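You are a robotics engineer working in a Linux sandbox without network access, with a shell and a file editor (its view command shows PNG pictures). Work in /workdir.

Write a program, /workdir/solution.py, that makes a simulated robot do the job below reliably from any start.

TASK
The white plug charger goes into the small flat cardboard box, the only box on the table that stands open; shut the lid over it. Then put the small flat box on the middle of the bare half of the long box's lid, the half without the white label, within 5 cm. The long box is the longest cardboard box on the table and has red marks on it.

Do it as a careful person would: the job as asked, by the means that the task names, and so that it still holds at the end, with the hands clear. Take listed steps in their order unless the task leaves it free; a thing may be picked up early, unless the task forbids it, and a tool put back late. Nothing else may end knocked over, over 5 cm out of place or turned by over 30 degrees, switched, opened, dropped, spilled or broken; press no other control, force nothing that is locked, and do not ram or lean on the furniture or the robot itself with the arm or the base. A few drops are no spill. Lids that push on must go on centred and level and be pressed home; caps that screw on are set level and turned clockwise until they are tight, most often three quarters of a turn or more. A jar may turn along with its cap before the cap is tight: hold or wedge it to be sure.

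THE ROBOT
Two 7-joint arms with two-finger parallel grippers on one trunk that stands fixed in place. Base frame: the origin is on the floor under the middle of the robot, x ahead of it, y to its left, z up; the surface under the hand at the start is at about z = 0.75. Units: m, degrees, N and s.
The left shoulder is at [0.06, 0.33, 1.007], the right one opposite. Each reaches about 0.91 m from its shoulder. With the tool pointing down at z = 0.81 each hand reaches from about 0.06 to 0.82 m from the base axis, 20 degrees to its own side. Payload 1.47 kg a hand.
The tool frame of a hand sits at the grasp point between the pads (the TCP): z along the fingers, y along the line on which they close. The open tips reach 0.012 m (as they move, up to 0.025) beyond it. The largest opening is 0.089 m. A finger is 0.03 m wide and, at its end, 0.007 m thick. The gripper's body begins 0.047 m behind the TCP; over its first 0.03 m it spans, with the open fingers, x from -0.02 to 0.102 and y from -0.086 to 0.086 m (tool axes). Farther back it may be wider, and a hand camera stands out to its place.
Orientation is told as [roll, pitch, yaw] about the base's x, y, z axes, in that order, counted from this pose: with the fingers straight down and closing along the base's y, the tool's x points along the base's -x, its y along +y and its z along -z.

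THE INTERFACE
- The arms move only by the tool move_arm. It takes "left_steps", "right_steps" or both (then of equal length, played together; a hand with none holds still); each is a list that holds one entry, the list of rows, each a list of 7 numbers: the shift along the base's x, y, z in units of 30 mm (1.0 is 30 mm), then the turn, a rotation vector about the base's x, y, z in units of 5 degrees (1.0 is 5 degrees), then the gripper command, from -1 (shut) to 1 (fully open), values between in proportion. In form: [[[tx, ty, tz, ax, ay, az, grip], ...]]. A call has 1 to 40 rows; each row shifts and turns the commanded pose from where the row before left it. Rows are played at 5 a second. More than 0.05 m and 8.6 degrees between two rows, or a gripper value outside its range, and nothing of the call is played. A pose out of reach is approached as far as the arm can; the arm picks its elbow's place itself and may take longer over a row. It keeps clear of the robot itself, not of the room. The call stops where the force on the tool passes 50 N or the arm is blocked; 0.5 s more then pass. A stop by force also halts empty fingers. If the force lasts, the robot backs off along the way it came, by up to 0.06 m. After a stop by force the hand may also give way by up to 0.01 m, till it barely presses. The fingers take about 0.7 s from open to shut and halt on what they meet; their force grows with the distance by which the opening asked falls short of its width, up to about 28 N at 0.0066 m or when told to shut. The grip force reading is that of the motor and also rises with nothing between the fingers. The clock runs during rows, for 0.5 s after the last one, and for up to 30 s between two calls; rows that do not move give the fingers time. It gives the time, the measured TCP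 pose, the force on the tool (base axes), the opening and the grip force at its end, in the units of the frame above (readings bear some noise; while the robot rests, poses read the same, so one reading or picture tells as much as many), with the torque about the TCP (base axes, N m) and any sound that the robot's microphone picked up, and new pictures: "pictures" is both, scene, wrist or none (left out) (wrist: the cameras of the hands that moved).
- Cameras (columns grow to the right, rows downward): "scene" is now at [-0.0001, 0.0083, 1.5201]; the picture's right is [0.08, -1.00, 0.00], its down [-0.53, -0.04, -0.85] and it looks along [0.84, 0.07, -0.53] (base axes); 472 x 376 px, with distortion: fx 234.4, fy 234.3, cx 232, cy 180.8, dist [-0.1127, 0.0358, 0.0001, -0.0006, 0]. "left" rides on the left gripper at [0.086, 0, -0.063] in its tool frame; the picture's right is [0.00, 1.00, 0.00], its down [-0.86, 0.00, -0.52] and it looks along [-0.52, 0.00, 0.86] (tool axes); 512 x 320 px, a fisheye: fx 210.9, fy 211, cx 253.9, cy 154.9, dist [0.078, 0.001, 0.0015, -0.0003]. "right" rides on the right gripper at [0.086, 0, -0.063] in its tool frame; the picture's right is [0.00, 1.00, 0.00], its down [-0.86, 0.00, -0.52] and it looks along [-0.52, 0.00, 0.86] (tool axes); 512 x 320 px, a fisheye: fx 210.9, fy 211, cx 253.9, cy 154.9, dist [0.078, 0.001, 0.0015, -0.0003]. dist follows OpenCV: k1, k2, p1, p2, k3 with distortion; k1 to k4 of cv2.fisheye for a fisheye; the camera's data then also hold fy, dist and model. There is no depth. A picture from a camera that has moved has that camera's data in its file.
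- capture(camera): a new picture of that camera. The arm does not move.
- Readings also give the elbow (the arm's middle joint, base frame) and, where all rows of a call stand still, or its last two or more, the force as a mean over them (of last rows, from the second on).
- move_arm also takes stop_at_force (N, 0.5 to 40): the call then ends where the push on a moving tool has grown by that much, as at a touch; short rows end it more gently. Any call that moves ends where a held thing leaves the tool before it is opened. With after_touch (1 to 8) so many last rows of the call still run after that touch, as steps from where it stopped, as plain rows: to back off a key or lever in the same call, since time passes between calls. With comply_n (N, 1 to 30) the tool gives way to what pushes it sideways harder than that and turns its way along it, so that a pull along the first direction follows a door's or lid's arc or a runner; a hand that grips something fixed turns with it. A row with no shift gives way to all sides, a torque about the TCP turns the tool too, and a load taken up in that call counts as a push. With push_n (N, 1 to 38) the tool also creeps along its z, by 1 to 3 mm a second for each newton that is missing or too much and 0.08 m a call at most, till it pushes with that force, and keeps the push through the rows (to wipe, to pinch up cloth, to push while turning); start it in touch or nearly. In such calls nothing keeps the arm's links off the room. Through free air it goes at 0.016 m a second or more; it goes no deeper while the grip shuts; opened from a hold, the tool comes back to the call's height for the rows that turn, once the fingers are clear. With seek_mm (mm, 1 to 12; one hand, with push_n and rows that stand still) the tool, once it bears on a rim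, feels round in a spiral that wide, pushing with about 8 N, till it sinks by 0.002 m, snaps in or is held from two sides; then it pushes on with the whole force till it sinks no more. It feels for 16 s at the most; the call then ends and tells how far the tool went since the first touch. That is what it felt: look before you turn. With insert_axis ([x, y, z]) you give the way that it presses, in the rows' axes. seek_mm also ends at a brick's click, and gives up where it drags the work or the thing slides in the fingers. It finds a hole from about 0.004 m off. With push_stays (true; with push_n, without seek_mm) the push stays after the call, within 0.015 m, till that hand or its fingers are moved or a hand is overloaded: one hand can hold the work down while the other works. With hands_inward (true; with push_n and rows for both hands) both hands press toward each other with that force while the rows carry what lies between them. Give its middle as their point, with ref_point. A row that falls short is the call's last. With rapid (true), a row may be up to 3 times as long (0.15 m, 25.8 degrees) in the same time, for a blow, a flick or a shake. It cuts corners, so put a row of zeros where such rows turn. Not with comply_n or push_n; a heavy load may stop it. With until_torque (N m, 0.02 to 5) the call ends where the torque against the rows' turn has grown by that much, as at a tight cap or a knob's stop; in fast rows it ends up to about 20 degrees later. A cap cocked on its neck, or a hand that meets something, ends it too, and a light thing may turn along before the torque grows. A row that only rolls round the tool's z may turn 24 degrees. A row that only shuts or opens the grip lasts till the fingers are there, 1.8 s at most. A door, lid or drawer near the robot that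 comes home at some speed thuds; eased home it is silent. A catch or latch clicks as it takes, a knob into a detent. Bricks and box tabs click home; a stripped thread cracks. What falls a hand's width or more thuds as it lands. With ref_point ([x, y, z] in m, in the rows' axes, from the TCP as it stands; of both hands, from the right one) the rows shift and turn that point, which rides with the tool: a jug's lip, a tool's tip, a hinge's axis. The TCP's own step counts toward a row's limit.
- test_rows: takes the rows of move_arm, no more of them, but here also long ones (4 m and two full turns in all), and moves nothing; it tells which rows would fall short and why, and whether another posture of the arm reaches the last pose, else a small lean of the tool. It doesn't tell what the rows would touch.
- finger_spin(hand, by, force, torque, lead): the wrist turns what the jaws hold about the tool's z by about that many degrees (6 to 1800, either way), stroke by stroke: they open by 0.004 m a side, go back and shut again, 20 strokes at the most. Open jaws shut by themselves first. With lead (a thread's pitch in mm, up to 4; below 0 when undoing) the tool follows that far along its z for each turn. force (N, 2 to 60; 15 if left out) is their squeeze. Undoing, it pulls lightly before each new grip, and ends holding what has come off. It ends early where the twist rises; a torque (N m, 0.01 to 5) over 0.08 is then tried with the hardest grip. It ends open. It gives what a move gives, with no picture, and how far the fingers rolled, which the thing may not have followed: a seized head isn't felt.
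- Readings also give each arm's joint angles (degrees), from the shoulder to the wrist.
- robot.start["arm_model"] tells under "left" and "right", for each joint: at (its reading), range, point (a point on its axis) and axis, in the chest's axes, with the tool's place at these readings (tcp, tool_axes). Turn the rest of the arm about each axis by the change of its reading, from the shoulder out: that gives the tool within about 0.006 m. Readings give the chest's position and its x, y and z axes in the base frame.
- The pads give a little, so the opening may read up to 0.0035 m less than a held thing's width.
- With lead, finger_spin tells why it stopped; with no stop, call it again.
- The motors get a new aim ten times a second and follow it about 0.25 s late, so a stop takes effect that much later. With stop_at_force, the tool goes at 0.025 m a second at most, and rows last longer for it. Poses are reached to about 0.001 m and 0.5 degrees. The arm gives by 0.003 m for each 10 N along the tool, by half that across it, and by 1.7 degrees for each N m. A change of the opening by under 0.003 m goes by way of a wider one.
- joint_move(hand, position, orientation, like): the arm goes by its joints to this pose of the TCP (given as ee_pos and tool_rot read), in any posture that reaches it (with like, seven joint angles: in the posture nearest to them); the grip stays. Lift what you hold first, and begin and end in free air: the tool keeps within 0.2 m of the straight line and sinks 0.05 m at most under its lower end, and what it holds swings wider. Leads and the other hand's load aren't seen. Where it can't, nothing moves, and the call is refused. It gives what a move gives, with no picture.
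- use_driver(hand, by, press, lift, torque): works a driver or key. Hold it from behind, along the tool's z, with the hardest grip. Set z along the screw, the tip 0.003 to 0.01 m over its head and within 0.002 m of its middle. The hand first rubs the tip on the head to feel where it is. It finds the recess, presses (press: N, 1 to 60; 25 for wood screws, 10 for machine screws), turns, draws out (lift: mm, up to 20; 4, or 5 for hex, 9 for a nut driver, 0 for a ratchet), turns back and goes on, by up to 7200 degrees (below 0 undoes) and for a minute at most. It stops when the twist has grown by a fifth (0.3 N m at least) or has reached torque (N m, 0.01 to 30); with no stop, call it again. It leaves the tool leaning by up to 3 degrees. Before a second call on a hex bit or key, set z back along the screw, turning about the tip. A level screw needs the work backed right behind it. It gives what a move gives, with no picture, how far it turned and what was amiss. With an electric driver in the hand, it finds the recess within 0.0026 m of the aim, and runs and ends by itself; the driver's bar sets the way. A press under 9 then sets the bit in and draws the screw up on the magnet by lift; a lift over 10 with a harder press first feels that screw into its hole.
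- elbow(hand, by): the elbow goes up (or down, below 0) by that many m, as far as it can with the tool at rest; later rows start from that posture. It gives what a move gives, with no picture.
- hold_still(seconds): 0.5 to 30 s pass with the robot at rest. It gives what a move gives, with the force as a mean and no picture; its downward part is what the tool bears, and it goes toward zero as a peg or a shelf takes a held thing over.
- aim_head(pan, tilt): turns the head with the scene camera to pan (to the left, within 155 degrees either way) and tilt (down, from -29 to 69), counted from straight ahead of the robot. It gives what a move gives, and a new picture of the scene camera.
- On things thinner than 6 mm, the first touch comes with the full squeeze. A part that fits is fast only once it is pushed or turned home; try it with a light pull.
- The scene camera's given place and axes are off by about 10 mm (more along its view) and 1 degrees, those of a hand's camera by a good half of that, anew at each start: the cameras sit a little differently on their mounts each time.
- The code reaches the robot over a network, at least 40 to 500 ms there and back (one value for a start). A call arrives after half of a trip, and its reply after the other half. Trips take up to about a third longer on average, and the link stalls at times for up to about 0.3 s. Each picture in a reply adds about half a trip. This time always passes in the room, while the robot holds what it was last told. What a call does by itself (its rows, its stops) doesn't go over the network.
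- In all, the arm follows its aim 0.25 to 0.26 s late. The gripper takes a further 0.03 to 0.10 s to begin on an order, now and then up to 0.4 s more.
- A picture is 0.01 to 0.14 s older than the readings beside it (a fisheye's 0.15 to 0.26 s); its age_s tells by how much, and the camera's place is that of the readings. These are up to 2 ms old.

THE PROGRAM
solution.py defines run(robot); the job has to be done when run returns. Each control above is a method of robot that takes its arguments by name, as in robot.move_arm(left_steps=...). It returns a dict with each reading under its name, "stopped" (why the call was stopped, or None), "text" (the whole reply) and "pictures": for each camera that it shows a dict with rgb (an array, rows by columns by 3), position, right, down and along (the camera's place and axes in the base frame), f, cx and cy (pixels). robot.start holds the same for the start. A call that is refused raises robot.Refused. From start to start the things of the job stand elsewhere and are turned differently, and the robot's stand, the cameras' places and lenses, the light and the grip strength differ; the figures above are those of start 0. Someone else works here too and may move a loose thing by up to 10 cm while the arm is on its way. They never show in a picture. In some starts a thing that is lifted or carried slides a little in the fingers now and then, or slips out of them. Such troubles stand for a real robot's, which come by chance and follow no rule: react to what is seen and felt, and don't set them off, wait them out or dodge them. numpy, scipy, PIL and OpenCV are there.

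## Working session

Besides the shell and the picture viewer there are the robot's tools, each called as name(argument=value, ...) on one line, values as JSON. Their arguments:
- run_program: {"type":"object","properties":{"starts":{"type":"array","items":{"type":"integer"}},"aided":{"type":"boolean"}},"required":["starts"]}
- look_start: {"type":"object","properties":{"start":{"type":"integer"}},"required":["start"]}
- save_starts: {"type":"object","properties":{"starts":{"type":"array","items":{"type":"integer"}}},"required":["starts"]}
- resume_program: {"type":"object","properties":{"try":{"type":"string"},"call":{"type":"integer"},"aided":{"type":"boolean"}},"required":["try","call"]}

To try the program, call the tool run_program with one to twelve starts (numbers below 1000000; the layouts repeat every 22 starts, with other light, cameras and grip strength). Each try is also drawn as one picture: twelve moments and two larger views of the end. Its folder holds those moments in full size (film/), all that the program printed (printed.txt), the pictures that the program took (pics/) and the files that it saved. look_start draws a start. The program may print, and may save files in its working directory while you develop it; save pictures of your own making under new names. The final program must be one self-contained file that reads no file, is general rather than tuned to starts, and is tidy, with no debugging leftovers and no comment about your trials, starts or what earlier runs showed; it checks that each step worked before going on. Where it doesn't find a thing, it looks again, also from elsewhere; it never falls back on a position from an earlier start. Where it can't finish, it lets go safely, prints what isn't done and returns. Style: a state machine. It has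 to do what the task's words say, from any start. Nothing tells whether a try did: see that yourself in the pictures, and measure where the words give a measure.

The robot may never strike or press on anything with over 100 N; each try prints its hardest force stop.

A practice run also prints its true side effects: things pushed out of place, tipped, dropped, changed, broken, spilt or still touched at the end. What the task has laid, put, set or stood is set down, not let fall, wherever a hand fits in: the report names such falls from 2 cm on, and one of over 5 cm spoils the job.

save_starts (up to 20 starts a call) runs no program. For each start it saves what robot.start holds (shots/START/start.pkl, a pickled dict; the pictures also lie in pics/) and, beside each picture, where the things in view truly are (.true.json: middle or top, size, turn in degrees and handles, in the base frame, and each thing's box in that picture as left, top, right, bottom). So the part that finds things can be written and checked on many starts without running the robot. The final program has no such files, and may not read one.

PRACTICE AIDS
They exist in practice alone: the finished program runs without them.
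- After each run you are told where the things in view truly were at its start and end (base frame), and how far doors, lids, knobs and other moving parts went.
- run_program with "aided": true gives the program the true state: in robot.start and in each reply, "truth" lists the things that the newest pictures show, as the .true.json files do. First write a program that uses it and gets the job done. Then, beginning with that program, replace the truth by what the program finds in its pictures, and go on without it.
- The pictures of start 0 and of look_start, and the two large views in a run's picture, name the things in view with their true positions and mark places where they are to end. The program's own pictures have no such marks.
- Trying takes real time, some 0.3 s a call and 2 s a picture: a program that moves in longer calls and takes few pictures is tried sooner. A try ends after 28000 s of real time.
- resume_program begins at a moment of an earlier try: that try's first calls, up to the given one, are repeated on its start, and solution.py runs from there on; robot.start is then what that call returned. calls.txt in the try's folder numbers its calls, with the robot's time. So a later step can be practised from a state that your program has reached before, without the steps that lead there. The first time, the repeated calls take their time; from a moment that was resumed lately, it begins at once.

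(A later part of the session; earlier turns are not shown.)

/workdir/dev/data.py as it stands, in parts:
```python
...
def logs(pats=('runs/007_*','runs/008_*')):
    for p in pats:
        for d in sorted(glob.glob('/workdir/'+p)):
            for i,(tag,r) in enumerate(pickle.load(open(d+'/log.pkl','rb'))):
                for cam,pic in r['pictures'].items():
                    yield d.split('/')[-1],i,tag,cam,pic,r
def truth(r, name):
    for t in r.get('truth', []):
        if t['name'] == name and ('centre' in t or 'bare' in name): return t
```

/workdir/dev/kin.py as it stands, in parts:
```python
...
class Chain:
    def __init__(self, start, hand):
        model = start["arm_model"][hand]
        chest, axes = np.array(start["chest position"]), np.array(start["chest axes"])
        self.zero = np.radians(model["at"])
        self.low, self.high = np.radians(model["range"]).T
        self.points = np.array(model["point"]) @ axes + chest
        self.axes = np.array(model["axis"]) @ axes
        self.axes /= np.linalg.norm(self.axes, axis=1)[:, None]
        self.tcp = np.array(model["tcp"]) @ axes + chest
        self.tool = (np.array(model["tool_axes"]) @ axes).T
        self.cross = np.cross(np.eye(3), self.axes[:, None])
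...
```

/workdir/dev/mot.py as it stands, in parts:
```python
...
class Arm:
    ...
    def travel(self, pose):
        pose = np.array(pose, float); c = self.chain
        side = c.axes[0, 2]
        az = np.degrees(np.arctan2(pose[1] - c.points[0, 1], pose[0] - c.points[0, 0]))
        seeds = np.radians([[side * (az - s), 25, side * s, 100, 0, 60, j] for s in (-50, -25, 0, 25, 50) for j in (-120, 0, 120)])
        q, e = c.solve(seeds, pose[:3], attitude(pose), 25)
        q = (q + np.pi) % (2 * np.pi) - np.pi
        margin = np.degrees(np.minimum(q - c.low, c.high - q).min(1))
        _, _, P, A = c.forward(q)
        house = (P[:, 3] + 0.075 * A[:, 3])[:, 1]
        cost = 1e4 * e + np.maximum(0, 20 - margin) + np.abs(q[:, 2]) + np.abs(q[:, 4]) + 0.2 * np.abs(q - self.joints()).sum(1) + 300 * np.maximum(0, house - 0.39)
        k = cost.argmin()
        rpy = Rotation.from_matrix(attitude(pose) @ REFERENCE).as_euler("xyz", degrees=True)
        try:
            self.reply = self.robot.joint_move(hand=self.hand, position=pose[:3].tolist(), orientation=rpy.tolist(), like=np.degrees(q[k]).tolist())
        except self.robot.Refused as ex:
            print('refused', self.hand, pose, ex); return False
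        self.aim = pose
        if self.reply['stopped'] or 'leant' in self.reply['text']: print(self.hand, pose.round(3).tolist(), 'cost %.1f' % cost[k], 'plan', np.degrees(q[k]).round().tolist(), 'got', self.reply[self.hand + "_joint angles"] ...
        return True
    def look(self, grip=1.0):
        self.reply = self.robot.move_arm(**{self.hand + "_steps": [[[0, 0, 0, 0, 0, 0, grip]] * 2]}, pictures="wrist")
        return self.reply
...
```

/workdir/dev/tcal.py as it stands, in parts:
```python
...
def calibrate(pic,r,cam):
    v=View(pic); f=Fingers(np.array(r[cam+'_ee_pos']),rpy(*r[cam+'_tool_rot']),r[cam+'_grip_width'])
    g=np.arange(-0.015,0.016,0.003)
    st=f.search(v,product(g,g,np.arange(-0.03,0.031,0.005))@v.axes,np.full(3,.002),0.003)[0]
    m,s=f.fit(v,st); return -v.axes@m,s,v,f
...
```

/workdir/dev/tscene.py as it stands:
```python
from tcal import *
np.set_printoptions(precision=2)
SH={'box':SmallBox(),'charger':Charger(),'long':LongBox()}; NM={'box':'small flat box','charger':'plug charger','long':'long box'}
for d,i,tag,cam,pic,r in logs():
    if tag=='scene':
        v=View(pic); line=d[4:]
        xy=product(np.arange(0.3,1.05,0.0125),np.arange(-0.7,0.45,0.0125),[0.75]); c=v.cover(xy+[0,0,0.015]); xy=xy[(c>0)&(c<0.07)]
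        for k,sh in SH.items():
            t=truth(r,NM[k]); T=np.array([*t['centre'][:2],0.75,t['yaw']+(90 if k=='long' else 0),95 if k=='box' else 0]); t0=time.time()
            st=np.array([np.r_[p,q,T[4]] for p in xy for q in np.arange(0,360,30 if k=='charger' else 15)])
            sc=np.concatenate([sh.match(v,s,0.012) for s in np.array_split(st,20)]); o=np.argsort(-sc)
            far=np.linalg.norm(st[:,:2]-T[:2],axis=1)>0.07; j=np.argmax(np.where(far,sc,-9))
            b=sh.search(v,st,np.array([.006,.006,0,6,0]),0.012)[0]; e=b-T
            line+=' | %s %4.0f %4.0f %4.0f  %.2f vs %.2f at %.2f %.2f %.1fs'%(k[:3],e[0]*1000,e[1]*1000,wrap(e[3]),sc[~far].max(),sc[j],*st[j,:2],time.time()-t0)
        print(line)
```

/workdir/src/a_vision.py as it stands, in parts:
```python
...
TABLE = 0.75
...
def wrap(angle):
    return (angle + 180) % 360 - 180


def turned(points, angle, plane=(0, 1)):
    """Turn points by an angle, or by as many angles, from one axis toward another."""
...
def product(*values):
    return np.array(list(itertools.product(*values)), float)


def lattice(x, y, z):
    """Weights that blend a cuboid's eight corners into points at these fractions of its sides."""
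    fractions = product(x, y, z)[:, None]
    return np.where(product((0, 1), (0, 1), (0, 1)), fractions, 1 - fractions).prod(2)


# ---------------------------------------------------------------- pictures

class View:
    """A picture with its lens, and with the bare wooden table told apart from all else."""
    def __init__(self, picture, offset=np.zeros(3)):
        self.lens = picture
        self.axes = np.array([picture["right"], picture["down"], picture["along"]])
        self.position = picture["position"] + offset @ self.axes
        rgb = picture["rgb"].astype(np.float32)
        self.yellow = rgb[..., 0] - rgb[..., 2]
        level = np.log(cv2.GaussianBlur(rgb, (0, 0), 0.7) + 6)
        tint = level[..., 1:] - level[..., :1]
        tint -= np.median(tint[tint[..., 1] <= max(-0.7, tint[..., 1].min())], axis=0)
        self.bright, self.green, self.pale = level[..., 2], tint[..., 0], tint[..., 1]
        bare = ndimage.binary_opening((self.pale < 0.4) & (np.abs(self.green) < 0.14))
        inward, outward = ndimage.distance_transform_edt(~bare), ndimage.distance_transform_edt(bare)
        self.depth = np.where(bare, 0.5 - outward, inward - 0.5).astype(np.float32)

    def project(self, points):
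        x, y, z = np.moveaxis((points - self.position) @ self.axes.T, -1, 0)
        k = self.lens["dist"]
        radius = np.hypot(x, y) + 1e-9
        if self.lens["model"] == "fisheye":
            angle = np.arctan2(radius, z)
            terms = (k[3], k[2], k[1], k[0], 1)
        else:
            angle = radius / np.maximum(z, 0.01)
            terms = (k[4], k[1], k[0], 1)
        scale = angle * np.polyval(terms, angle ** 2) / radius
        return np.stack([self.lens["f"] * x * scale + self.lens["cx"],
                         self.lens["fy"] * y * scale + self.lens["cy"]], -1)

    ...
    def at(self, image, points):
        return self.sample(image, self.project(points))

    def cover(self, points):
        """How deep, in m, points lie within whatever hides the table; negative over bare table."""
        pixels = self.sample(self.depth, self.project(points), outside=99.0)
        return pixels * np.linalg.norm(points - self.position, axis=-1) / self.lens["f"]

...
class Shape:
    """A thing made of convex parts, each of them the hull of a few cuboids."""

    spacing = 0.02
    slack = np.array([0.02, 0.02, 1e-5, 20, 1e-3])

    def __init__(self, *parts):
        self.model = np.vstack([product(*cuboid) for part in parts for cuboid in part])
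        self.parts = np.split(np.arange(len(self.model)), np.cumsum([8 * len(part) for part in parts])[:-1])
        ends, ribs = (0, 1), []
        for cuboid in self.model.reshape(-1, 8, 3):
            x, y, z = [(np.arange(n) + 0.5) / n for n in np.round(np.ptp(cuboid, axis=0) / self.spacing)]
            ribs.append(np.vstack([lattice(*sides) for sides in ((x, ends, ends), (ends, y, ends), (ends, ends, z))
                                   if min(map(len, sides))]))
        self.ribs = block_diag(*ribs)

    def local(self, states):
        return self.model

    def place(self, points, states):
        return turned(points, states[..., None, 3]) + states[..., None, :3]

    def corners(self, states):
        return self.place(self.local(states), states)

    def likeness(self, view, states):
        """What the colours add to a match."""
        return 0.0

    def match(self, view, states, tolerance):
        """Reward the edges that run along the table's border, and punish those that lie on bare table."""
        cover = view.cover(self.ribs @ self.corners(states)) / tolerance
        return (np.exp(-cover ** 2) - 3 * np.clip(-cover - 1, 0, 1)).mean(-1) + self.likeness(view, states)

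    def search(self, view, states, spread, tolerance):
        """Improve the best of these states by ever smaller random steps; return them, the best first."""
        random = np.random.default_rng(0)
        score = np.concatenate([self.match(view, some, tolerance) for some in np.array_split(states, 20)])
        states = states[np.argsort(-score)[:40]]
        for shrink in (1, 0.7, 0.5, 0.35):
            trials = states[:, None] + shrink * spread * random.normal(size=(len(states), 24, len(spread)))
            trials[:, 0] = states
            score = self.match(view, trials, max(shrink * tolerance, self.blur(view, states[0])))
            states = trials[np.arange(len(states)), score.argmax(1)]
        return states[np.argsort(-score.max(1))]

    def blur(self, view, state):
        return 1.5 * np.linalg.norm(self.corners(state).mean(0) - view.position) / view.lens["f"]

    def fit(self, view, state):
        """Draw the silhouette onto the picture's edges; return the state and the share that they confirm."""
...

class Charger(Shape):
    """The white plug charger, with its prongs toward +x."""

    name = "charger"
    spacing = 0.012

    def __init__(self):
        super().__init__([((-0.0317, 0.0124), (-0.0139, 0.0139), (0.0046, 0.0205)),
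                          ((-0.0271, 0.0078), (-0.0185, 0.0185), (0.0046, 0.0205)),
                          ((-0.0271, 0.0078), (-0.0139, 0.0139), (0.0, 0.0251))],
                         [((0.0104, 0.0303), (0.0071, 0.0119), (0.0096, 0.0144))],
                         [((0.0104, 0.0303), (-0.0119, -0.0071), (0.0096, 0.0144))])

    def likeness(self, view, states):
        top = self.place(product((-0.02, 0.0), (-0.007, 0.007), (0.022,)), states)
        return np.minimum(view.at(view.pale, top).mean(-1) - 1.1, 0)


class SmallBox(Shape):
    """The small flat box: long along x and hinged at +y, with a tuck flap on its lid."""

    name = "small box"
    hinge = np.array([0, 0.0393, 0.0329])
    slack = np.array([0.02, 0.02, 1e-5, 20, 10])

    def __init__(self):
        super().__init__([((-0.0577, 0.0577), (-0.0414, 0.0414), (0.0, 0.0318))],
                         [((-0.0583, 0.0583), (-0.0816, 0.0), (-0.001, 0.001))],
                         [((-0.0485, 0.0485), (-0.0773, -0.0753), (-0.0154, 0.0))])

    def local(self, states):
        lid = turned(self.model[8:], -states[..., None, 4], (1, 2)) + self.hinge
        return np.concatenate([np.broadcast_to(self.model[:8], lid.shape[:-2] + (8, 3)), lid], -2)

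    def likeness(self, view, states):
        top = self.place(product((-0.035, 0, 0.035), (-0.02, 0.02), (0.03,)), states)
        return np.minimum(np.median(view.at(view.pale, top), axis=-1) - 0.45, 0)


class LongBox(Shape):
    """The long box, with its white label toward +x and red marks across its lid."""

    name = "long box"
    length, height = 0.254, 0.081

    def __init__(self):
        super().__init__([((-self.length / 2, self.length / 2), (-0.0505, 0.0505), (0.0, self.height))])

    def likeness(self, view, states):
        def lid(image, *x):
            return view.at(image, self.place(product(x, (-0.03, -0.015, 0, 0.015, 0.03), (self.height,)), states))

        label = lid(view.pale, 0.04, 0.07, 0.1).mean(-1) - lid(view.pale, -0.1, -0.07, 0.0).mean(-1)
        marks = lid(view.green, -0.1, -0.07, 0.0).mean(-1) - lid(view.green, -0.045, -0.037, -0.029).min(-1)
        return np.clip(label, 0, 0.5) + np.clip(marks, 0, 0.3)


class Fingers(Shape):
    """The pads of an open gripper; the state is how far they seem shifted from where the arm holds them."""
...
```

```bash
cd /workdir/dev; python3 - <<'E'
s=open('tscene.py').read()
s=s.replace("t=truth(r,NM[k]);","t=next(truth(x[5],NM[k]) for x in ALL if x[0]==d and truth(x[5],NM[k]));").replace("for d,i,tag,cam,pic,r in logs():","ALL=list(logs())\nfor d,i,tag,cam,pic,r in ALL:")
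open('tscene.py','w').write(s)
E
python3 tscene.py
```

```text
start3 | box  214 -514  -23  0.58 vs 0.66 at 0.76 -0.39 1.2s | cha   20  -17  -84  0.67 vs 0.63 at 0.84 0.42 0.5s | lon   10   12    1  1.03 vs 0.96 at 0.98 0.06 1.3s
start7 | box   23    2    2  0.73 vs 0.66 at 0.74 0.10 1.6s | cha   -1    5  107  0.67 vs 0.61 at 1.00 -0.46 0.7s | lon   20   13    1  1.02 vs 1.05 at 0.93 -0.48 1.5s
start0 | box   65 -547  -28  0.53 vs 0.54 at 0.91 -0.14 1.2s | cha   29   -2   38  0.67 vs 0.62 at 0.85 0.39 0.5s | lon   25   -7    1  0.99 vs 0.88 at 0.85 -0.70 1.2s
start1 | box  -14   -0   -2  0.71 vs 0.63 at 0.74 -0.43 1.4s | cha   10   -1 -178  0.75 vs 0.65 at 0.79 0.39 0.6s | lon  -26    5    1  1.07 vs 0.91 at 0.94 0.06 1.4s
start10 | box  229 -425  144  0.59 vs 0.65 at 0.75 -0.63 1.2s | cha  -23  -22   92  0.64 vs 0.60 at 0.84 0.41 0.6s | lon    5    0   -1  0.98 vs 0.97 at 0.96 0.05 1.3s
start2 | box    1    4    1  0.71 vs 0.61 at 0.76 -0.49 1.6s | cha  -11    8   99  0.68 vs 0.63 at 0.83 0.40 0.7s | lon   -0   -2   -0  1.02 vs 0.99 at 0.91 0.05 1.6s
start29 | box   -0    8    1  0.69 vs 0.65 at 0.83 -0.43 1.7s | cha  230  751 -172  0.66 vs 0.64 at 0.83 0.41 0.7s | lon  -27  -99   -8  0.93 vs 1.03 at 0.90 -0.44 1.7s
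start4 | box  411  133  -93  0.60 vs 0.59 at 0.61 -0.49 0.9s | cha   40   21  107  0.67 vs 0.58 at 0.88 0.44 0.4s | lon   23   27   -0  1.00 vs 1.00 at 0.99 0.07 1.0s
start5 | box   -6    2    6  0.66 vs 0.63 at 0.74 -0.36 1.1s | cha  -18   19   34  0.72 vs 0.60 at 0.83 0.41 0.5s | lon   -7    8   -0  1.06 vs 0.96 at 0.95 0.06 1.2s
start6 | box    2   18   -1  0.74 vs 0.60 at 0.75 -0.41 1.8s | cha   53  661  101  0.66 vs 0.63 at 0.81 0.40 0.8s | lon  -14   12    1  0.97 vs 0.90 at 0.90 0.11 1.7s
start8 | box   88   -7  178  0.62 vs 0.65 at 0.69 -0.61 1.6s | cha    6    8   -3  0.69 vs 0.61 at 0.84 0.42 0.7s | lon    2    8   -0  1.05 vs 0.98 at 0.73 -0.68 1.5s
start9 | box    3   -5    0  0.79 vs 0.64 at 0.64 -0.53 1.2s | cha  -20  -27   88  0.64 vs 0.62 at 0.84 0.40 0.5s | lon    0   -5    0  0.90 vs 0.85 at 0.96 0.05 1.3s
```

```bash
cd /workdir; python3 - <<'E'
s=open('src/a_vision.py').read()
a=s.index('        self.bright, self.green'); b=s.index('    def project')
s=s[:a]+'''        self.pale, self.red = tint[..., 1], tint[..., 1] / 4 - tint[..., 0]
        tape = (self.pale < 0.4) & (self.red < -0.15)
        self.bare = ndimage.binary_opening((self.pale < 0.4) & ~tape)
        self.bright = level[..., 1] - np.median(level[..., 1][self.bare] if self.bare.any() else 0)
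        inward, outward = ndimage.distance_transform_edt(~self.bare), ndimage.distance_transform_edt(self.bare)
        self.depth = np.where(self.bare, 0.5 - outward, inward - 0.5)
        self.depth[ndimage.binary_opening(tape)] = -9

'''+s[b:]
s=s.replace('''        return np.minimum(view.at(view.pale, top).mean(-1) - 1.1, 0)''','''        pale, bright = view.at(view.pale, top).mean(-1), view.at(view.bright, top).mean(-1)
        return np.minimum(pale - 1.0, 0) + np.minimum(bright, 0)''')
s=s.replace('''        marks = lid(view.green, -0.1, -0.07, 0.0).mean(-1) - lid(view.green, -0.045, -0.037, -0.029).min(-1)
        return np.clip(label, 0, 0.5) + np.clip(marks, 0, 0.3)''','''        marks = lid(view.red, -0.045, -0.037, -0.029).max(-1)
        return np.minimum(label, 0.3) + 2 * np.minimum(marks, 0.15)''')
a=s.index('    def search'); b=s.index('    def blur')
s=s[:a]+'''    def search(self, view, states, spread, tolerance):
        """Improve the best of these states by ever smaller random steps; return them, the best first."""
        random = np.random.default_rng(0)
        score = np.concatenate([self.match(view, some, tolerance) for some in np.array_split(states, 20)])
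        states = states[np.argsort(-score)]
        crowd = Counter()
        states = np.array([state for state in states[:3000] if crowd.update([cell := tuple(state[:2] // 0.05)]) or crowd[cell] <= 6][:60])
        for shrink in (1, 0.7, 0.5, 0.35):
            trials = states[:, None] + shrink * spread * random.normal(size=(len(states), 24, len(spread)))
            trials[:, 0] = states
            score = self.match(view, trials, max(shrink * tolerance, self.blur(view, states[0])))
            states = trials[np.arange(len(states)), score.argmax(1)]
        return states[np.argsort(-score.max(1))]

'''+s[b:]
s=s.replace('return 1.5 * np.linalg','return 1.2 * np.linalg')
open('src/a_vision.py','w').write(s)
s=open('dev/tscene.py').read()
a=s.index('            sc=np.conc'); b=s.index('        print(line)')
s=s[:a]+'''            B=sh.search(v,st,np.array([.006,.006,0,6,0]),0.012); C=[]
            for b in B:
                if all(np.linalg.norm(b[:2]-c[0][:2])>0.04 for c in C) and len(C)<6:
                    f,sup=sh.fit(v,b); C.append((b,sup,sh.likeness(v,b),sh.match(v,b,0.006)))
            C.sort(key=lambda c:-c[1]-c[3]); b=C[0]; e=b[0]-T; o=next((c for c in C[1:] if np.linalg.norm(c[0][:2]-T[:2])>0.1),(T*0,0,0,0))
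            line+=' | %s %4.0f %4.0f %4.0f %.2f/%.2f/%.2f vs %.2f/%.2f/%.2f'%(k[:3],e[0]*1000,e[1]*1000,wrap(e[3]),*b[1:],*o[1:])
'''+s[b:]
open('dev/tscene.py','w').write(s)
E
cd dev; python3 tscene.py
```

```text
start3 | box    9    8   -2 0.97/0.00/0.38 vs 0.52/0.00/0.21 | cha   17  -18  -85 0.63/0.00/0.51 vs 0.50/-0.00/0.33 | lon    8   10    0 0.39/0.60/0.83 vs 0.39/0.50/0.68
start7 | box   22    2    2 0.94/0.00/0.56 vs 0.54/0.00/0.27 | cha   -1    6  107 0.57/0.00/0.46 vs 0.66/0.00/0.31 | lon   18   12    1 0.45/0.60/0.85 vs 0.42/0.29/0.67
start0 | box   35   -8    4 0.95/0.00/0.35 vs 0.52/0.00/0.25 | cha   67  -46 -160 0.95/0.00/0.46 vs 0.68/0.00/0.34 | lon  -99 -269   -4 0.49/0.50/0.83 vs 0.00/0.00/0.00
start1 | box  -15    0   -1 0.95/0.00/0.53 vs 0.36/0.00/0.32 | cha   10   -2 -177 0.73/0.00/0.52 vs 0.63/0.00/0.32 | lon  -20    5    1 0.48/0.60/0.84 vs 0.38/0.50/0.65
start10 | box    5   -4   -6 1.00/0.00/0.45 vs 0.48/0.00/0.34 | cha   17    3  -62 0.83/0.00/0.43 vs 0.68/0.00/0.34 | lon    4   -1   -1 0.49/0.60/0.84 vs 0.39/0.53/0.62
start2 | box    3    5    1 0.94/0.00/0.57 vs 0.44/0.00/0.35 | cha   14  -17 -108 0.52/0.00/0.47 vs 0.63/0.00/0.31 | lon   -4   -3   -1 0.42/0.60/0.84 vs 0.25/0.52/0.63
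start29 | box    0    8    1 0.95/0.00/0.54 vs 0.50/0.00/0.33 | cha    9   11  -82 0.63/0.00/0.45 vs 0.68/0.00/0.33 | lon   -8   15    1 0.37/0.60/0.84 vs 0.00/0.00/0.00
start4 | box   20   12   -4 0.94/0.00/0.35 vs 0.53/0.00/0.31 | cha   39   22  105 0.68/0.00/0.48 vs 0.67/0.00/0.31 | lon   23   27   -0 0.49/0.60/0.84 vs 0.00/0.00/0.00
start5 | box   -7    3    5 0.97/0.00/0.52 vs 0.47/-0.00/0.33 | cha  -18   22   28 0.93/0.00/0.53 vs 0.69/0.00/0.33 | lon   -6    7   -0 0.44/0.60/0.85 vs 0.43/0.34/0.61
start6 | box    4   19   -1 0.94/0.00/0.58 vs 0.55/0.00/0.29 | cha   14    2  -96 0.62/0.00/0.47 vs 0.75/0.00/0.31 | lon  -12   13    1 0.43/0.60/0.82 vs 0.39/0.60/0.64
start8 | box    3    6   -4 1.00/0.00/0.46 vs 0.38/0.00/0.38 | cha    6    4   -9 0.92/0.00/0.49 vs 0.58/0.00/0.31 | lon    2    8   -0 0.57/0.60/0.85 vs 0.44/0.27/0.63
start9 | box    3   -5    0 0.95/0.00/0.62 vs 0.70/0.00/0.21 | cha   17  -10  -70 0.67/0.00/0.45 vs 0.65/0.00/0.32 | lon   -1   -7   -1 0.47/0.58/0.78 vs 0.49/0.27/0.60
```

```bash
cd /workdir; python3 - <<'E'
s=open('src/a_vision.py').read()
a=s.index('    def search'); b=s.index('    def fit')
s=s[:a]+'''    def search(self, view, states, spread, tolerance):
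        """Improve the best few states of each neighbourhood by ever smaller random steps; the best comes first."""
        score = np.concatenate([self.match(view, some, tolerance) for some in np.array_split(states, 20)])
        crowd, best = Counter(), []
        for state in states[np.argsort(-score)[:3000]]:
            cell = tuple(state[:2] // 0.05)
            crowd[cell] += 1
            if crowd[cell] <= 8:
                best.append(state)
        states = np.array(best[:60])
        blur = 1.2 * np.linalg.norm(self.corners(states[0]).mean(0) - view.position) / view.lens["f"]
        random = np.random.default_rng(0)
        for shrink in (1, 0.7, 0.5, 0.35):
            trials = states[:, None] + shrink * spread * random.normal(size=(len(states), 24, len(spread)))
            trials[:, 0] = states
            score = self.match(view, trials, max(shrink * tolerance, blur))
            states = trials[np.arange(len(states)), score.argmax(1)]
        return states[np.argsort(-score.max(1))]

'''+s[b:]
s=s.replace('''class Charger(Shape):
    """The white plug charger, with its prongs toward +x."""

    name = "charger"
''','''class Thing(Shape):
    """A shape that stands on the table."""

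    lids = (0,)
    enough = 0.6

    def local(self, states):
        return self.model

    @staticmethod
    def place(points, states):
        return turned(points, states[..., None, 3]) + states[..., None, :3]

    def corners(self, states):
        return self.place(self.local(states), states)

    def bounds(self, state):
        return np.array([self.local(state).min(0), self.local(state).max(0)])

    def cloud(self, state):
        """Points all through the thing, in its own frame."""
        clouds = []
        for plain, cuboid in zip(self.model.reshape(-1, 8, 3), self.local(state).reshape(-1, 8, 3)):
            clouds.append(lattice(*(np.linspace(0, 1, 2 + int(side / 0.008)) for side in np.ptp(plain, axis=0))) @ cuboid)
        return np.vstack(clouds)

    def sightings(self, view, places, lid, count):
        """The likeliest states at these places, with the share of each one's outline that is confirmed."""
        places = places[np.abs(view.cover(places + (0, 0, 0.015)) - 0.045) < 0.045]
        if len(places) < 3:
            return []
        states = np.array([(*place, yaw, lid) for place in places for yaw in range(0, 360, 15)])
        distinct = []
        for state in self.search(view, states, np.array([0.006, 0.006, 0, 6, 0]), 0.012):
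            if all(np.linalg.norm(state[:2] - other[:2]) > 0.05 or abs(wrap(state[3] - other[3])) > 45
                   for other in distinct):
                distinct.append(state)
        return [self.fit(view, state) for state in distinct[:count]]

    def guesses(self, view, lid):
        """Rough states, the likeliest first, from a picture of the whole table."""
        places = product(np.arange(0.3, 1.05, 0.0125), np.arange(-0.7, 0.45, 0.0125), (TABLE,))
        found = self.sightings(view, places, lid, 12)
        found.sort(key=lambda item: -0.3 * item[1] - self.match(view, item[0], 0.006))
        distinct = []
        for state, _ in found:
            if all(np.linalg.norm(state[:2] - other[:2]) > 0.1 for other in distinct):
                distinct.append(state)
        return distinct[:3]

    def credible(self, view, state, share):
        return share >= self.enough and self.likeness(view, state) > -0.1

    def locate(self, view, guess):
        """The thing's exact state near a guess, from a hand camera's picture, or None."""
        state, share = self.fit(view, guess)
        if share >= self.enough + 0.25 and self.credible(view, state, share):
            return state
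        span = np.arange(-0.16, 0.161, 0.01)
        places = product(span + guess[0], span + guess[1], (TABLE,))
        found = [(state, share)] + [item for lid in self.lids for item in self.sightings(view, places, lid, 3)]
        found = [item for item in found if self.credible(view, *item)]
        return max(found, key=lambda item: item[1])[0] if found else None


class Charger(Thing):
    """The white plug charger, with its prongs toward +x."""

    name = "charger"
    enough = 0.7
''')
s=s.replace('''    def local(self, states):
        return self.model

    def place(self, points, states):
        return turned(points, states[..., None, 3]) + states[..., None, :3]

    def corners(self, states):
        return self.place(self.local(states), states)

    def likeness''','''    def corners(self, states):
        raise NotImplementedError

    def likeness''')
s=s.replace('class SmallBox(Shape)','class SmallBox(Thing)').replace('class LongBox(Shape)','class LongBox(Thing)')
s=s.replace('''    hinge = np.array([0, 0.0393, 0.0329])
''','''    lids = (95, 65, 35, 0)
    hinge = np.array([0, 0.0393, 0.0329])
    floor = 0.003
''')
s=s.replace('''    def likeness(self, view, states):
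        top = self.place(product((-0.035''','''    def cloud(self, state):
        points = super().cloud(state)
        return points[(np.abs(points[:, :2]) > (0.053, 0.036)).any(1) | (points[:, 2] > 0.032)]

    def filled(self, view, state):
        """Whether a picture from above shows the white charger within the open box's walls."""
        level = self.place(product(np.arange(-0.05, 0.051, 0.002), np.arange(-0.034, 0.035, 0.002), (0.027,)), state)
        bright = view.at(view.bright, level)
        white = (bright > np.percentile(bright, 30) + 0.55) & (view.at(view.pale, level) > 1.0)
        return white.sum() * 0.002 ** 2 > 0.0009

    def likeness(self, view, states):
        top = self.place(product((-0.035''')
s=s.replace('''    length, height = 0.254, 0.081
''','''    enough = 0.25
    length, height = 0.254, 0.081
''')
s=s.replace('''        return np.minimum(label, 0.3) + 2 * np.minimum(marks, 0.15)''','''        return np.minimum(label - 0.3, 0) + 2 * np.minimum(marks - 0.22, 0)

    def bare_middle(self, state):
        return self.place(np.array([[-self.length / 4, 0, self.height]]), state)[0]''')
s+='''

class Clutter:
    """What may stand on the table: all space over it through which no picture has shown bare table."""

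    cell, levels = 0.005, np.arange(0.005, 0.08, 0.01)

    def __init__(self):
        self.x, self.y = np.meshgrid(np.arange(0.3, 1.1, self.cell), np.arange(-0.75, 0.5, self.cell), indexing="ij")
        self.count = np.full(self.x.shape, len(self.levels))

    def carve(self, view, doubt):
        """Clear what this picture sees through, short of so many pixels round everything in it."""
        bare = ndimage.binary_erosion(view.bare, iterations=doubt).astype(np.float32)
        for index, level in enumerate(self.levels):
            left = self.count > index
            points = np.c_[self.x[left], self.y[left], np.full(left.sum(), TABLE + level)]
            self.count[left] = np.where(view.at(bare, points) > 0.5, index, self.count[left])

    def cloud(self, known):
        """Points on the clutter's surface, leaving out the places of the known things."""
        count = self.count.copy()
        for thing, state in known.items():
            local = turned(np.dstack([self.x, self.y]) - state[:2], -state[3])
            low, high = thing.bounds(state)[:, :2]
            count[((local > low - 0.012) & (local < high + 0.012)).all(-1)] = 0
        lowest = np.minimum(ndimage.minimum_filter(count, 3), count - 1)
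        skins = [(lowest <= index) & (index < count) for index in range(len(self.levels))]
        return np.vstack([np.c_[self.x[skin], self.y[skin], np.full(skin.sum(), TABLE + level + 0.005)]
                          for skin, level in zip(skins, self.levels)])
'''
s=s.replace('''    spacing = 0.02
    slack = np.array([0.02, 0.02, 1e-5, 20, 1e-3])
''','''    spacing = 0.02
''').replace('''    lids = (0,)
''','''    slack = np.array([0.02, 0.02, 1e-5, 20, 1e-3])
    lids = (0,)
''')
open('src/a_vision.py','w').write(s)
E
cat > src/b_motion.py <<'E'


# ---------------------------------------------------------------- arms

OPEN = 0.089
CRUISE = 0.96
DOWN = np.diag([1.0, -1.0, -1.0])
UPRIGHT = np.diag([-1.0, 1.0, -1.0])
REST = {"left": np.array([0.38, 0.27, 1.12, -15, 10]), "right": np.array([0.38, -0.42, 1.12, 0, 10])}
SHELF = 0.40


class Setback(Exception):
    """A step did not go as planned."""


def attitude(poses):
    angles = (poses[..., 3:5] * (1, -1)).reshape(-1, 2)
    return (Rotation.from_euler("ZY", angles, degrees=True).as_matrix() @ DOWN).reshape(poses.shape[:-1] + (3, 3))


def shifted(pose, back=0.0, up=0.0, height=None):
    """The pose drawn back against its heading and raised, or brought to a height."""
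    pose = pose + np.r_[turned((-back, 0, up), pose[3]), 0, 0]
    if height is not None:
        pose[2] = height
    return pose


def way_out(pose):
    """Poses that leave a thing along the fingers and then rise clear of everything."""
    clear = shifted(pose, back=0.06 * np.tan(np.radians(pose[4])), up=0.06)
    return [clear, shifted(clear, height=max(CRUISE, pose[2] + 0.14))]


def fingertip(width):
    """How far the fingers reach beyond the TCP at this opening."""
    return np.interp(width, (0, 0.036, 0.06, OPEN), (0.025, 0.024, 0.021, 0.012))


def gripper(width):
    """The gripper with its camera as cuboids in the tool frame."""
    tip, half = fingertip(width), width / 2
    knuckle = np.interp(width, (0, 0.036, OPEN), (0.047, 0.062, 0.082))
    fingers = [((-0.015, 0.015), sorted((side * half, side * (half + thick))), (-0.05, end))
               for side in (-1, 1) for thick, end in ((0.009, tip), (0.028, tip - 0.036))]
    return np.array(fingers + [((-0.02, 0.02), (-knuckle, knuckle), (-0.085, tip - 0.055)),
                               ((-0.024, 0.024), (-0.048, 0.048), (-0.08, -0.047)),
                               ((-0.045, 0.09), (-0.05, 0.05), (-0.25, -0.078)),
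                               ((-0.053, -0.03), (-0.016, 0.016), (-0.11, -0.074)),
                               ((0.07, 0.104), (-0.022, 0.022), (-0.095, -0.056))])


class Chain:
    """An arm's kinematics, for many postures at once; joint angles are in radians."""

    def __init__(self, start, hand):
        model = start["arm_model"][hand]
        chest, axes = np.array(start["chest position"]), np.array(start["chest axes"])
        self.zero = np.radians(model["at"])
        self.low, self.high = np.radians(model["range"]).T
        self.points = np.array(model["point"]) @ axes + chest
        self.axes = np.array(model["axis"]) @ axes
        self.axes /= np.linalg.norm(self.axes, axis=1, keepdims=True)
        self.tcp = np.array(model["tcp"]) @ axes + chest
        self.tool = (np.array(model["tool_axes"]) @ axes).T

    def forward(self, joints):
        turn, shift = np.tile(np.eye(3), (len(joints), 1, 1)), np.zeros((len(joints), 3))
        points, axes = [], []
        for point, axis, angle in zip(self.points, self.axes, (joints - self.zero).T):
            points.append(turn @ point + shift)
            axes.append(turn @ axis)
            turn = turn @ Rotation.from_rotvec(angle[:, None] * axis).as_matrix()
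            shift = points[-1] - turn @ point
        return turn @ self.tcp + shift, turn @ self.tool, np.stack(points, 1), np.stack(axes, 1)

    def solve(self, joints, poses, steps):
        """Follow the poses with the least joint motion, as the robot does; return the joints and their strain."""
        wanted = attitude(poses)
        for step in range(steps + 1):
            position, rotation, points, axes = self.forward(joints)
            twist = Rotation.from_matrix(wanted @ rotation.transpose(0, 2, 1), assume_valid=True).as_rotvec()
            error = np.hstack([poses[:, :3] - position, 0.25 * twist])
            if step < steps:
                jacobian = np.concatenate([np.cross(axes, position[:, None] - points), 0.25 * axes], 2)
                normal = jacobian.transpose(0, 2, 1) @ jacobian + 1e-4 * np.eye(6)
                move = (jacobian @ np.linalg.solve(normal, error[..., None]))[..., 0]
                joints = joints + move / np.maximum(1, np.abs(move).max(1, keepdims=True) / 0.4)
        spare = np.degrees(np.minimum(joints - self.low, self.high - joints))
        elbow_out = points[:, 3, 1] + 0.075 * np.abs(axes[:, 3, 1])
        margins = np.c_[(spare - 8) / 20, (spare[:, 3] - 38) / 25, (SHELF - elbow_out) / 0.03,
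                        (points[:, 3, 2] - 1.0) / 0.15]
        strain = (np.maximum(1 - margins, 0) ** 2).sum(1) + 0.3 * (joints[:, [2, 4]] ** 2).sum(1)
        return joints, np.where((margins > 0).all(1) & (np.linalg.norm(error, axis=1) < 0.002), strain, np.inf)

    def rate(self, routes):
        """For routes of equally many poses: the least strain of each, and the posture to begin it in."""
        firsts, which = np.unique(routes[:, 0], axis=0, return_inverse=True)
        swing, roll = product((-50, -25, 0, 25, 50), (-120, 0, 120)).T
        offset = firsts[:, :2] - self.points[0, :2]
        bearing = np.degrees(np.arctan2(offset[:, 1:], offset[:, :1]))
        side = self.axes[0, 2]
        seeds = np.stack(np.broadcast_arrays(side * (bearing - swing), 25, side * swing, 100, 0, 60, roll), -1)
        starts, strain = self.solve(np.radians(seeds).reshape(-1, 7), np.repeat(firsts, len(swing), 0), 25)
        starts, strain = starts.reshape(len(firsts), -1, 7)[which], strain.reshape(len(firsts), -1)[which]
        joints = starts.copy()
        for here, there in zip(routes.transpose(1, 0, 2), routes.transpose(1, 0, 2)[1:]):
            for poses in np.linspace(here, there, 1 + pieces(here, there, 0.06, 15))[1:]:
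                route, seed = np.nonzero(np.isfinite(strain))
                if len(route):
                    joints[route, seed], more = self.solve(joints[route, seed], poses[route], 3)
                    strain[route, seed] = np.maximum(strain[route, seed], more)
        return strain.min(1), starts[np.arange(len(routes)), strain.argmin(1)]


def pieces(here, there, shift, turn):
    """Into how many steps of at most this shift and turn the way between poses falls."""
    change = there - here
    steps = np.maximum(np.linalg.norm(change[..., :3], axis=-1) / shift, np.linalg.norm(change[..., 3:], axis=-1) / turn)
    return max(1, int(np.ceil(steps.max())))


class Arm:
    """One arm with its gripper and camera; every move checks that it arrived."""

    def __init__(self, robot, hand):
        self.robot, self.hand = robot, hand
        self.chain = Chain(robot.start, hand)
        self.reply = robot.start
        self.heading = 0.0
        self.opening = OPEN
        self.held = None
        self.camera_offset, self.camera_trust = np.zeros(3), 0.0

    def read(self, name):
        return np.array(self.reply[f"{self.hand}_{name}"])

    def rotation(self):
        return Rotation.from_euler("xyz", self.read("tool_rot"), degrees=True).as_matrix() @ UPRIGHT

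    def pose(self):
        heading, tilt, _ = Rotation.from_matrix(self.rotation() @ DOWN).as_euler("ZYX", degrees=True)
        return np.r_[self.read("ee_pos"), self.heading + wrap(heading - self.heading), -tilt]

    def call(self, control, **arguments):
        try:
            self.reply = getattr(self.robot, control)(**arguments)
        except self.robot.Refused as refusal:
            raise Setback(f"the {self.hand} arm refused to move: {refusal}") from None
        if self.held is not None and not self.holds():
            self.held = None
            raise Setback(f"what the {self.hand} hand held has slipped out")

    def holds(self):
        return self.held[0] <= self.read("grip_width") <= self.held[1]

    def play(self, rows, **options):
        grip = 2 * self.opening / OPEN - 1
        self.call("move_arm", **{f"{self.hand}_steps": [[[*map(float, row), grip] for row in rows]]}, **options)

    def glide(self, pose, pace, **options):
        """Go straight toward a pose, starting and ending gently; return whether nothing stopped the move."""
        here = self.pose()
        count = pieces(here, pose, pace, 4.5) + 1
        poses = here + (pose - here) * (0.5 - 0.5 * np.cos(np.linspace(0, np.pi, count + 1)))[:, None]
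        turns = attitude(poses)
        turns[0] = self.rotation()
        twists = Rotation.from_matrix(turns[1:] @ turns[:-1].transpose(0, 2, 1)).as_rotvec(degrees=True)
        rows = np.vstack([np.c_[np.diff(poses[:, :3], axis=0) / 0.03, twists / 5], np.zeros(6)])
        for first in range(0, len(rows), 40):
            self.heading = poses[min(first + 20, count), 3]
            self.play(rows[first:first + 40], **options)
            if self.reply["stopped"]:
                return False
        return True

    def arrived(self, pose):
        if self.reply["stopped"]:
            raise Setback(f"the {self.hand} arm was stopped: {self.reply['stopped']}")
        if pieces(self.pose(), pose, 0.008, 4) > 1:
            raise Setback(f"the {self.hand} arm fell short of its aim")

    def move(self, pose, pace=0.025, **options):
        self.glide(pose, pace, **options)
        self.arrived(pose)

    def touch(self, pose, force):
        """Come down on the pose, slowly at the end; return how far over it something was felt, or None."""
        if self.glide(shifted(pose, up=0.008), 0.005, stop_at_force=force):
            if self.glide(shifted(pose, up=-0.008), 0.001, stop_at_force=force):
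                return None
        return self.pose()[2] - pose[2]

    def travel(self, pose, joints):
        angles = Rotation.from_matrix(attitude(pose) @ UPRIGHT).as_euler("xyz", degrees=True)
        self.call("joint_move", hand=self.hand, position=pose[:3].tolist(), orientation=angles.tolist(),
                  like=np.degrees(joints).tolist())
        self.heading = pose[3]
        if self.reply["stopped"]:
            self.arrived(pose)

    def rest(self):
        pose = REST[self.hand]
        if np.linalg.norm(self.pose()[:3] - pose[:3]) > 0.02:
            if self.read("elbow")[1] > SHELF:
                self.call("elbow", hand=self.hand, by=0.15)
            self.travel(pose, self.chain.rate(pose[None, None])[1][0])

    def open(self, width):
        self.held = None
        if width != self.opening:
            self.opening = width
            self.play(np.zeros((3, 6)))

    def grasp(self, widths):
        self.open(0.0)
        self.held = widths
        if not self.holds():
            raise Setback(f"the {self.hand} hand shut to {self.read('grip_width'):.3f} m and holds the thing badly")

    def look(self):
        """Take a picture at rest. Open fingers in it tell how the camera sits on its mount."""
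        self.play(np.zeros((2, 6)), pictures="wrist")
        picture = self.reply["pictures"][self.hand]
        if self.opening == OPEN and self.camera_trust < 0.65:
            view = View(picture)
            fingers = Fingers(self.read("ee_pos"), self.rotation(), self.read("grip_width"))
            across = np.arange(-0.015, 0.016, 0.003)
            shifts = product(across, across, np.arange(-0.03, 0.031, 0.005)) @ view.axes
            shift, share = fingers.fit(view, fingers.search(view, shifts, np.full(3, 0.002), 0.003)[0])
            if share > max(self.camera_trust, 0.3):
                self.camera_offset, self.camera_trust = -view.axes @ shift, share
        return View(picture, self.camera_offset)


# ---------------------------------------------------------------- routes

Grasp = namedtuple("Grasp", "offset heading pitch opening widths cost")
Plan = namedtuple("Plan", "arm joints option")


def make_grasp(x, y, gap, heading, pitch, width, spare, cost=0.0):
    """A grasp in a thing's frame, with the fingertips a gap above the thing's underside."""
    z = gap + fingertip(width) * np.cos(np.radians(pitch)) + 0.015 * np.sin(np.radians(pitch))
    return Grasp((x, y, z), heading, pitch, min(width + 2 * spare, OPEN), (width - 0.015, width + 0.005), cost)


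def charger_grasps():
    """Across the charger's body, leaning so far that the camera clears the box's raised lid."""
    return [make_grasp(x, 0, 0.004, heading, pitch, 0.037, spare, abs(pitch - 36) / 20 + heading / 400 - 30 * spare)
            for x, heading in ((-0.012, 0), (-0.008, 180)) for pitch in (35, 40, 45) for spare in (0.01, 0.005)]


def rough_charger_grasps():
    """Any grasp that will do to bring the charger nearer."""
    grasps = []
    for heading in range(0, 360, 15):
        across = turned(CHARGER.model, -heading)[:, 1]
        x, y = turned((turned((-0.01, 0), -heading)[0] - 0.005, (across.max() + across.min()) / 2), heading)
        skew = abs((heading + 45) % 90 - 45)
        for pitch in (10, 30, 45):
            grasp = make_grasp(x, y, 0.004, heading, pitch, np.ptp(across), 0.007, skew / 15 + 20 * np.ptp(across))
            grasps.append(grasp._replace(widths=(0.02, grasp.widths[1])))
    return grasps


def open_box_grasps():
    """A pinch of the front wall."""
    return [make_grasp(0, -0.039, 0.009, heading, pitch, 0.004, 0.01, pitch / 100)
            for heading in (0, 180) for pitch in (10, 25, 40)]


def shut_box_grasps():
    """Across the box's short side."""
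    return [make_grasp(0, 0, 0.005, heading, pitch, 0.082, 0.01, abs(pitch - 38) / 40)
            for heading in (0, 180) for pitch in (15, 30, 38, 45)]


class Carry:
    """A way to pick a thing up and set it down elsewhere, coming at its new place level from a lead before it."""

    def __init__(self, thing, source, target, grasp, lift, lead, rise, cost):
        self.thing, self.source, self.target, self.grasp = thing, source, target, grasp
        self.lift, self.lead, self.rise = lift, lead, rise
        self.opening = grasp.opening
        turn = abs(target[3] - source[3])
        self.cost = cost + grasp.cost + 12 * lift + turn / 180 + 2 * np.linalg.norm(target[:2] - source[:2])

    def hand_at(self, state):
        position = turned(self.grasp.offset, state[3]) + state[:3]
        return np.r_[position, state[3] + self.grasp.heading, self.grasp.pitch]

    def approach(self):
        take = self.hand_at(self.source)
        return [shifted(take, back=0.07, height=max(CRUISE, take[2] + 0.14)), shifted(take, back=0.04, up=0.08)]

    def taking(self):
        take = self.hand_at(self.source)
        return [shifted(take, up=0.045), take]

    def carrying(self):
        take, put = self.hand_at(self.source), self.hand_at(self.target)
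        low, high = take[2] + self.lift, put[2] + self.rise
        return [shifted(take, height=low), shifted(put, back=self.lead, height=low),
                shifted(put, back=self.lead, height=high)]

    def putting(self):
        put = self.hand_at(self.target)
        return [shifted(put, up=self.rise), put]

    def poses(self):
        return self.approach() + self.taking() + self.carrying() + self.putting() + way_out(self.putting()[-1])

    def clearance(self, obstacles):
        bounds = self.thing.bounds(self.source) - self.grasp.offset
        bounds[0, 2] += 0.008
        loaded = self.taking()[-1:] + self.carrying() + self.putting()
        return min(clearance(self.poses(), gripper(self.opening), attitude, obstacles),
                   clearance(loaded, bounds.T[None], self.load_axes, obstacles))

    def load_axes(self, pose):
        return turned(np.eye(3), pose[3] - self.grasp.heading).T


class Sweep:
    """A way to swing the lid shut with the closed fingertips, from behind it."""

    radius = 0.064
    opening = 0.0

    def __init__(self, box, heading, pitch):
        self.thing, self.source, self.heading, self.pitch = BOX, box, heading, pitch
        self.cost = pitch / 30 + abs(np.cos(np.radians(heading))) / 2

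    def against(self, angle):
        """The pose in which the fingertips touch the lid's outside when it stands at this angle."""
        pose = np.array([0, 0, 0, self.source[3] + self.heading, self.pitch], float)
        spot = BOX.place(turned([(0, -self.radius, 0.0035)], -angle, (1, 2)) + BOX.hinge, self.source)[0]
        normal = turned(turned((0, 0, 1), -angle, (1, 2)), self.source[3])
        tips = product((-0.015, 0.015), (-0.008, 0.008), (fingertip(0),)) @ attitude(pose).T
        middle = tips.mean(0)
        pose[:3] = spot - middle + normal * ((middle - tips) @ normal).max()
        return pose

    def behind(self):
        angle = self.source[4]
        return self.against(angle) + np.r_[turned(turned((0, 0, 0.025), -angle, (1, 2)), self.source[3]), 0, 0]

    def approach(self):
        return [shifted(self.behind(), height=CRUISE + 0.02)]

    def swinging(self):
        return [self.behind()] + [self.against(angle) for angle in np.linspace(self.source[4], min(20, self.source[4]), 6)]

    def poses(self):
        return self.approach() + self.swinging() + [self.against(0)] + way_out(self.against(0))

    def clearance(self, obstacles):
        return clearance(self.poses(), gripper(self.opening), attitude, obstacles)


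class Glance:
    """A pose from which the hand camera looks down on a spot."""

    def __init__(self, spot, heading, pitch, back, cost):
        self.pose = shifted(np.r_[spot[:2], max(CRUISE, spot[2] + 0.17), heading, pitch], back=back)
        self.cost = cost

    def poses(self):
        return [self.pose]

    def clearance(self, obstacles):
        return 1.0


def clearance(poses, cuboids, axes, obstacles):
    """The least distance between a tree of points and cuboids that ride along the poses."""
    least = 1.0
    for here, there in zip(poses, poses[1:]):
        for pose in np.linspace(here, there, 1 + pieces(here, there, 0.012, 6))[1:]:
            near = obstacles.data[obstacles.query_ball_point(pose[:3], 0.14)]
            local = ((near - pose[:3]) @ axes(pose))[:, None]
            outside = np.maximum(np.maximum(cuboids[..., 0] - local, local - cuboids[..., 1]), 0)
            least = np.sqrt((outside ** 2).sum(-1).min(initial=least ** 2))
            if least == 0:
                return least
    return least


def choose(arms, options, obstacles, active=None):
    """The cheapest option that an arm can follow all the way without touching anything, or None."""
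    routes = np.array([option.poses() for option in options])
    ranked = []
    for arm in arms:
        strain, joints = arm.chain.rate(routes)
        ranked += [(strain[n] + option.cost + (arm is not active), Plan(arm, joints[n], option))
                   for n, option in enumerate(options) if np.isfinite(strain[n])]
    best, least = None, np.inf
    for cost, plan in sorted(ranked, key=lambda item: item[0]):
        if cost >= least:
            break
        room = plan.option.clearance(obstacles)
        cost += 80 * max(0, 0.015 - room)
        if room > 0.003 and cost < least:
            best, least = plan, cost
    return best
E
python3 -c "
from scipy.spatial.transform import Rotation; import numpy as np, inspect
try: print(Rotation.from_matrix(np.eye(3)[None],assume_valid=True))
except Exception as e: print(e)
import time; R=Rotation.random(3000).as_matrix(); t=time.time(); Rotation.from_matrix(R).as_rotvec(); print(time.time()-t)"
```

```text
from_matrix() got an unexpected keyword argument 'assume_valid'
0.003716707229614258
```

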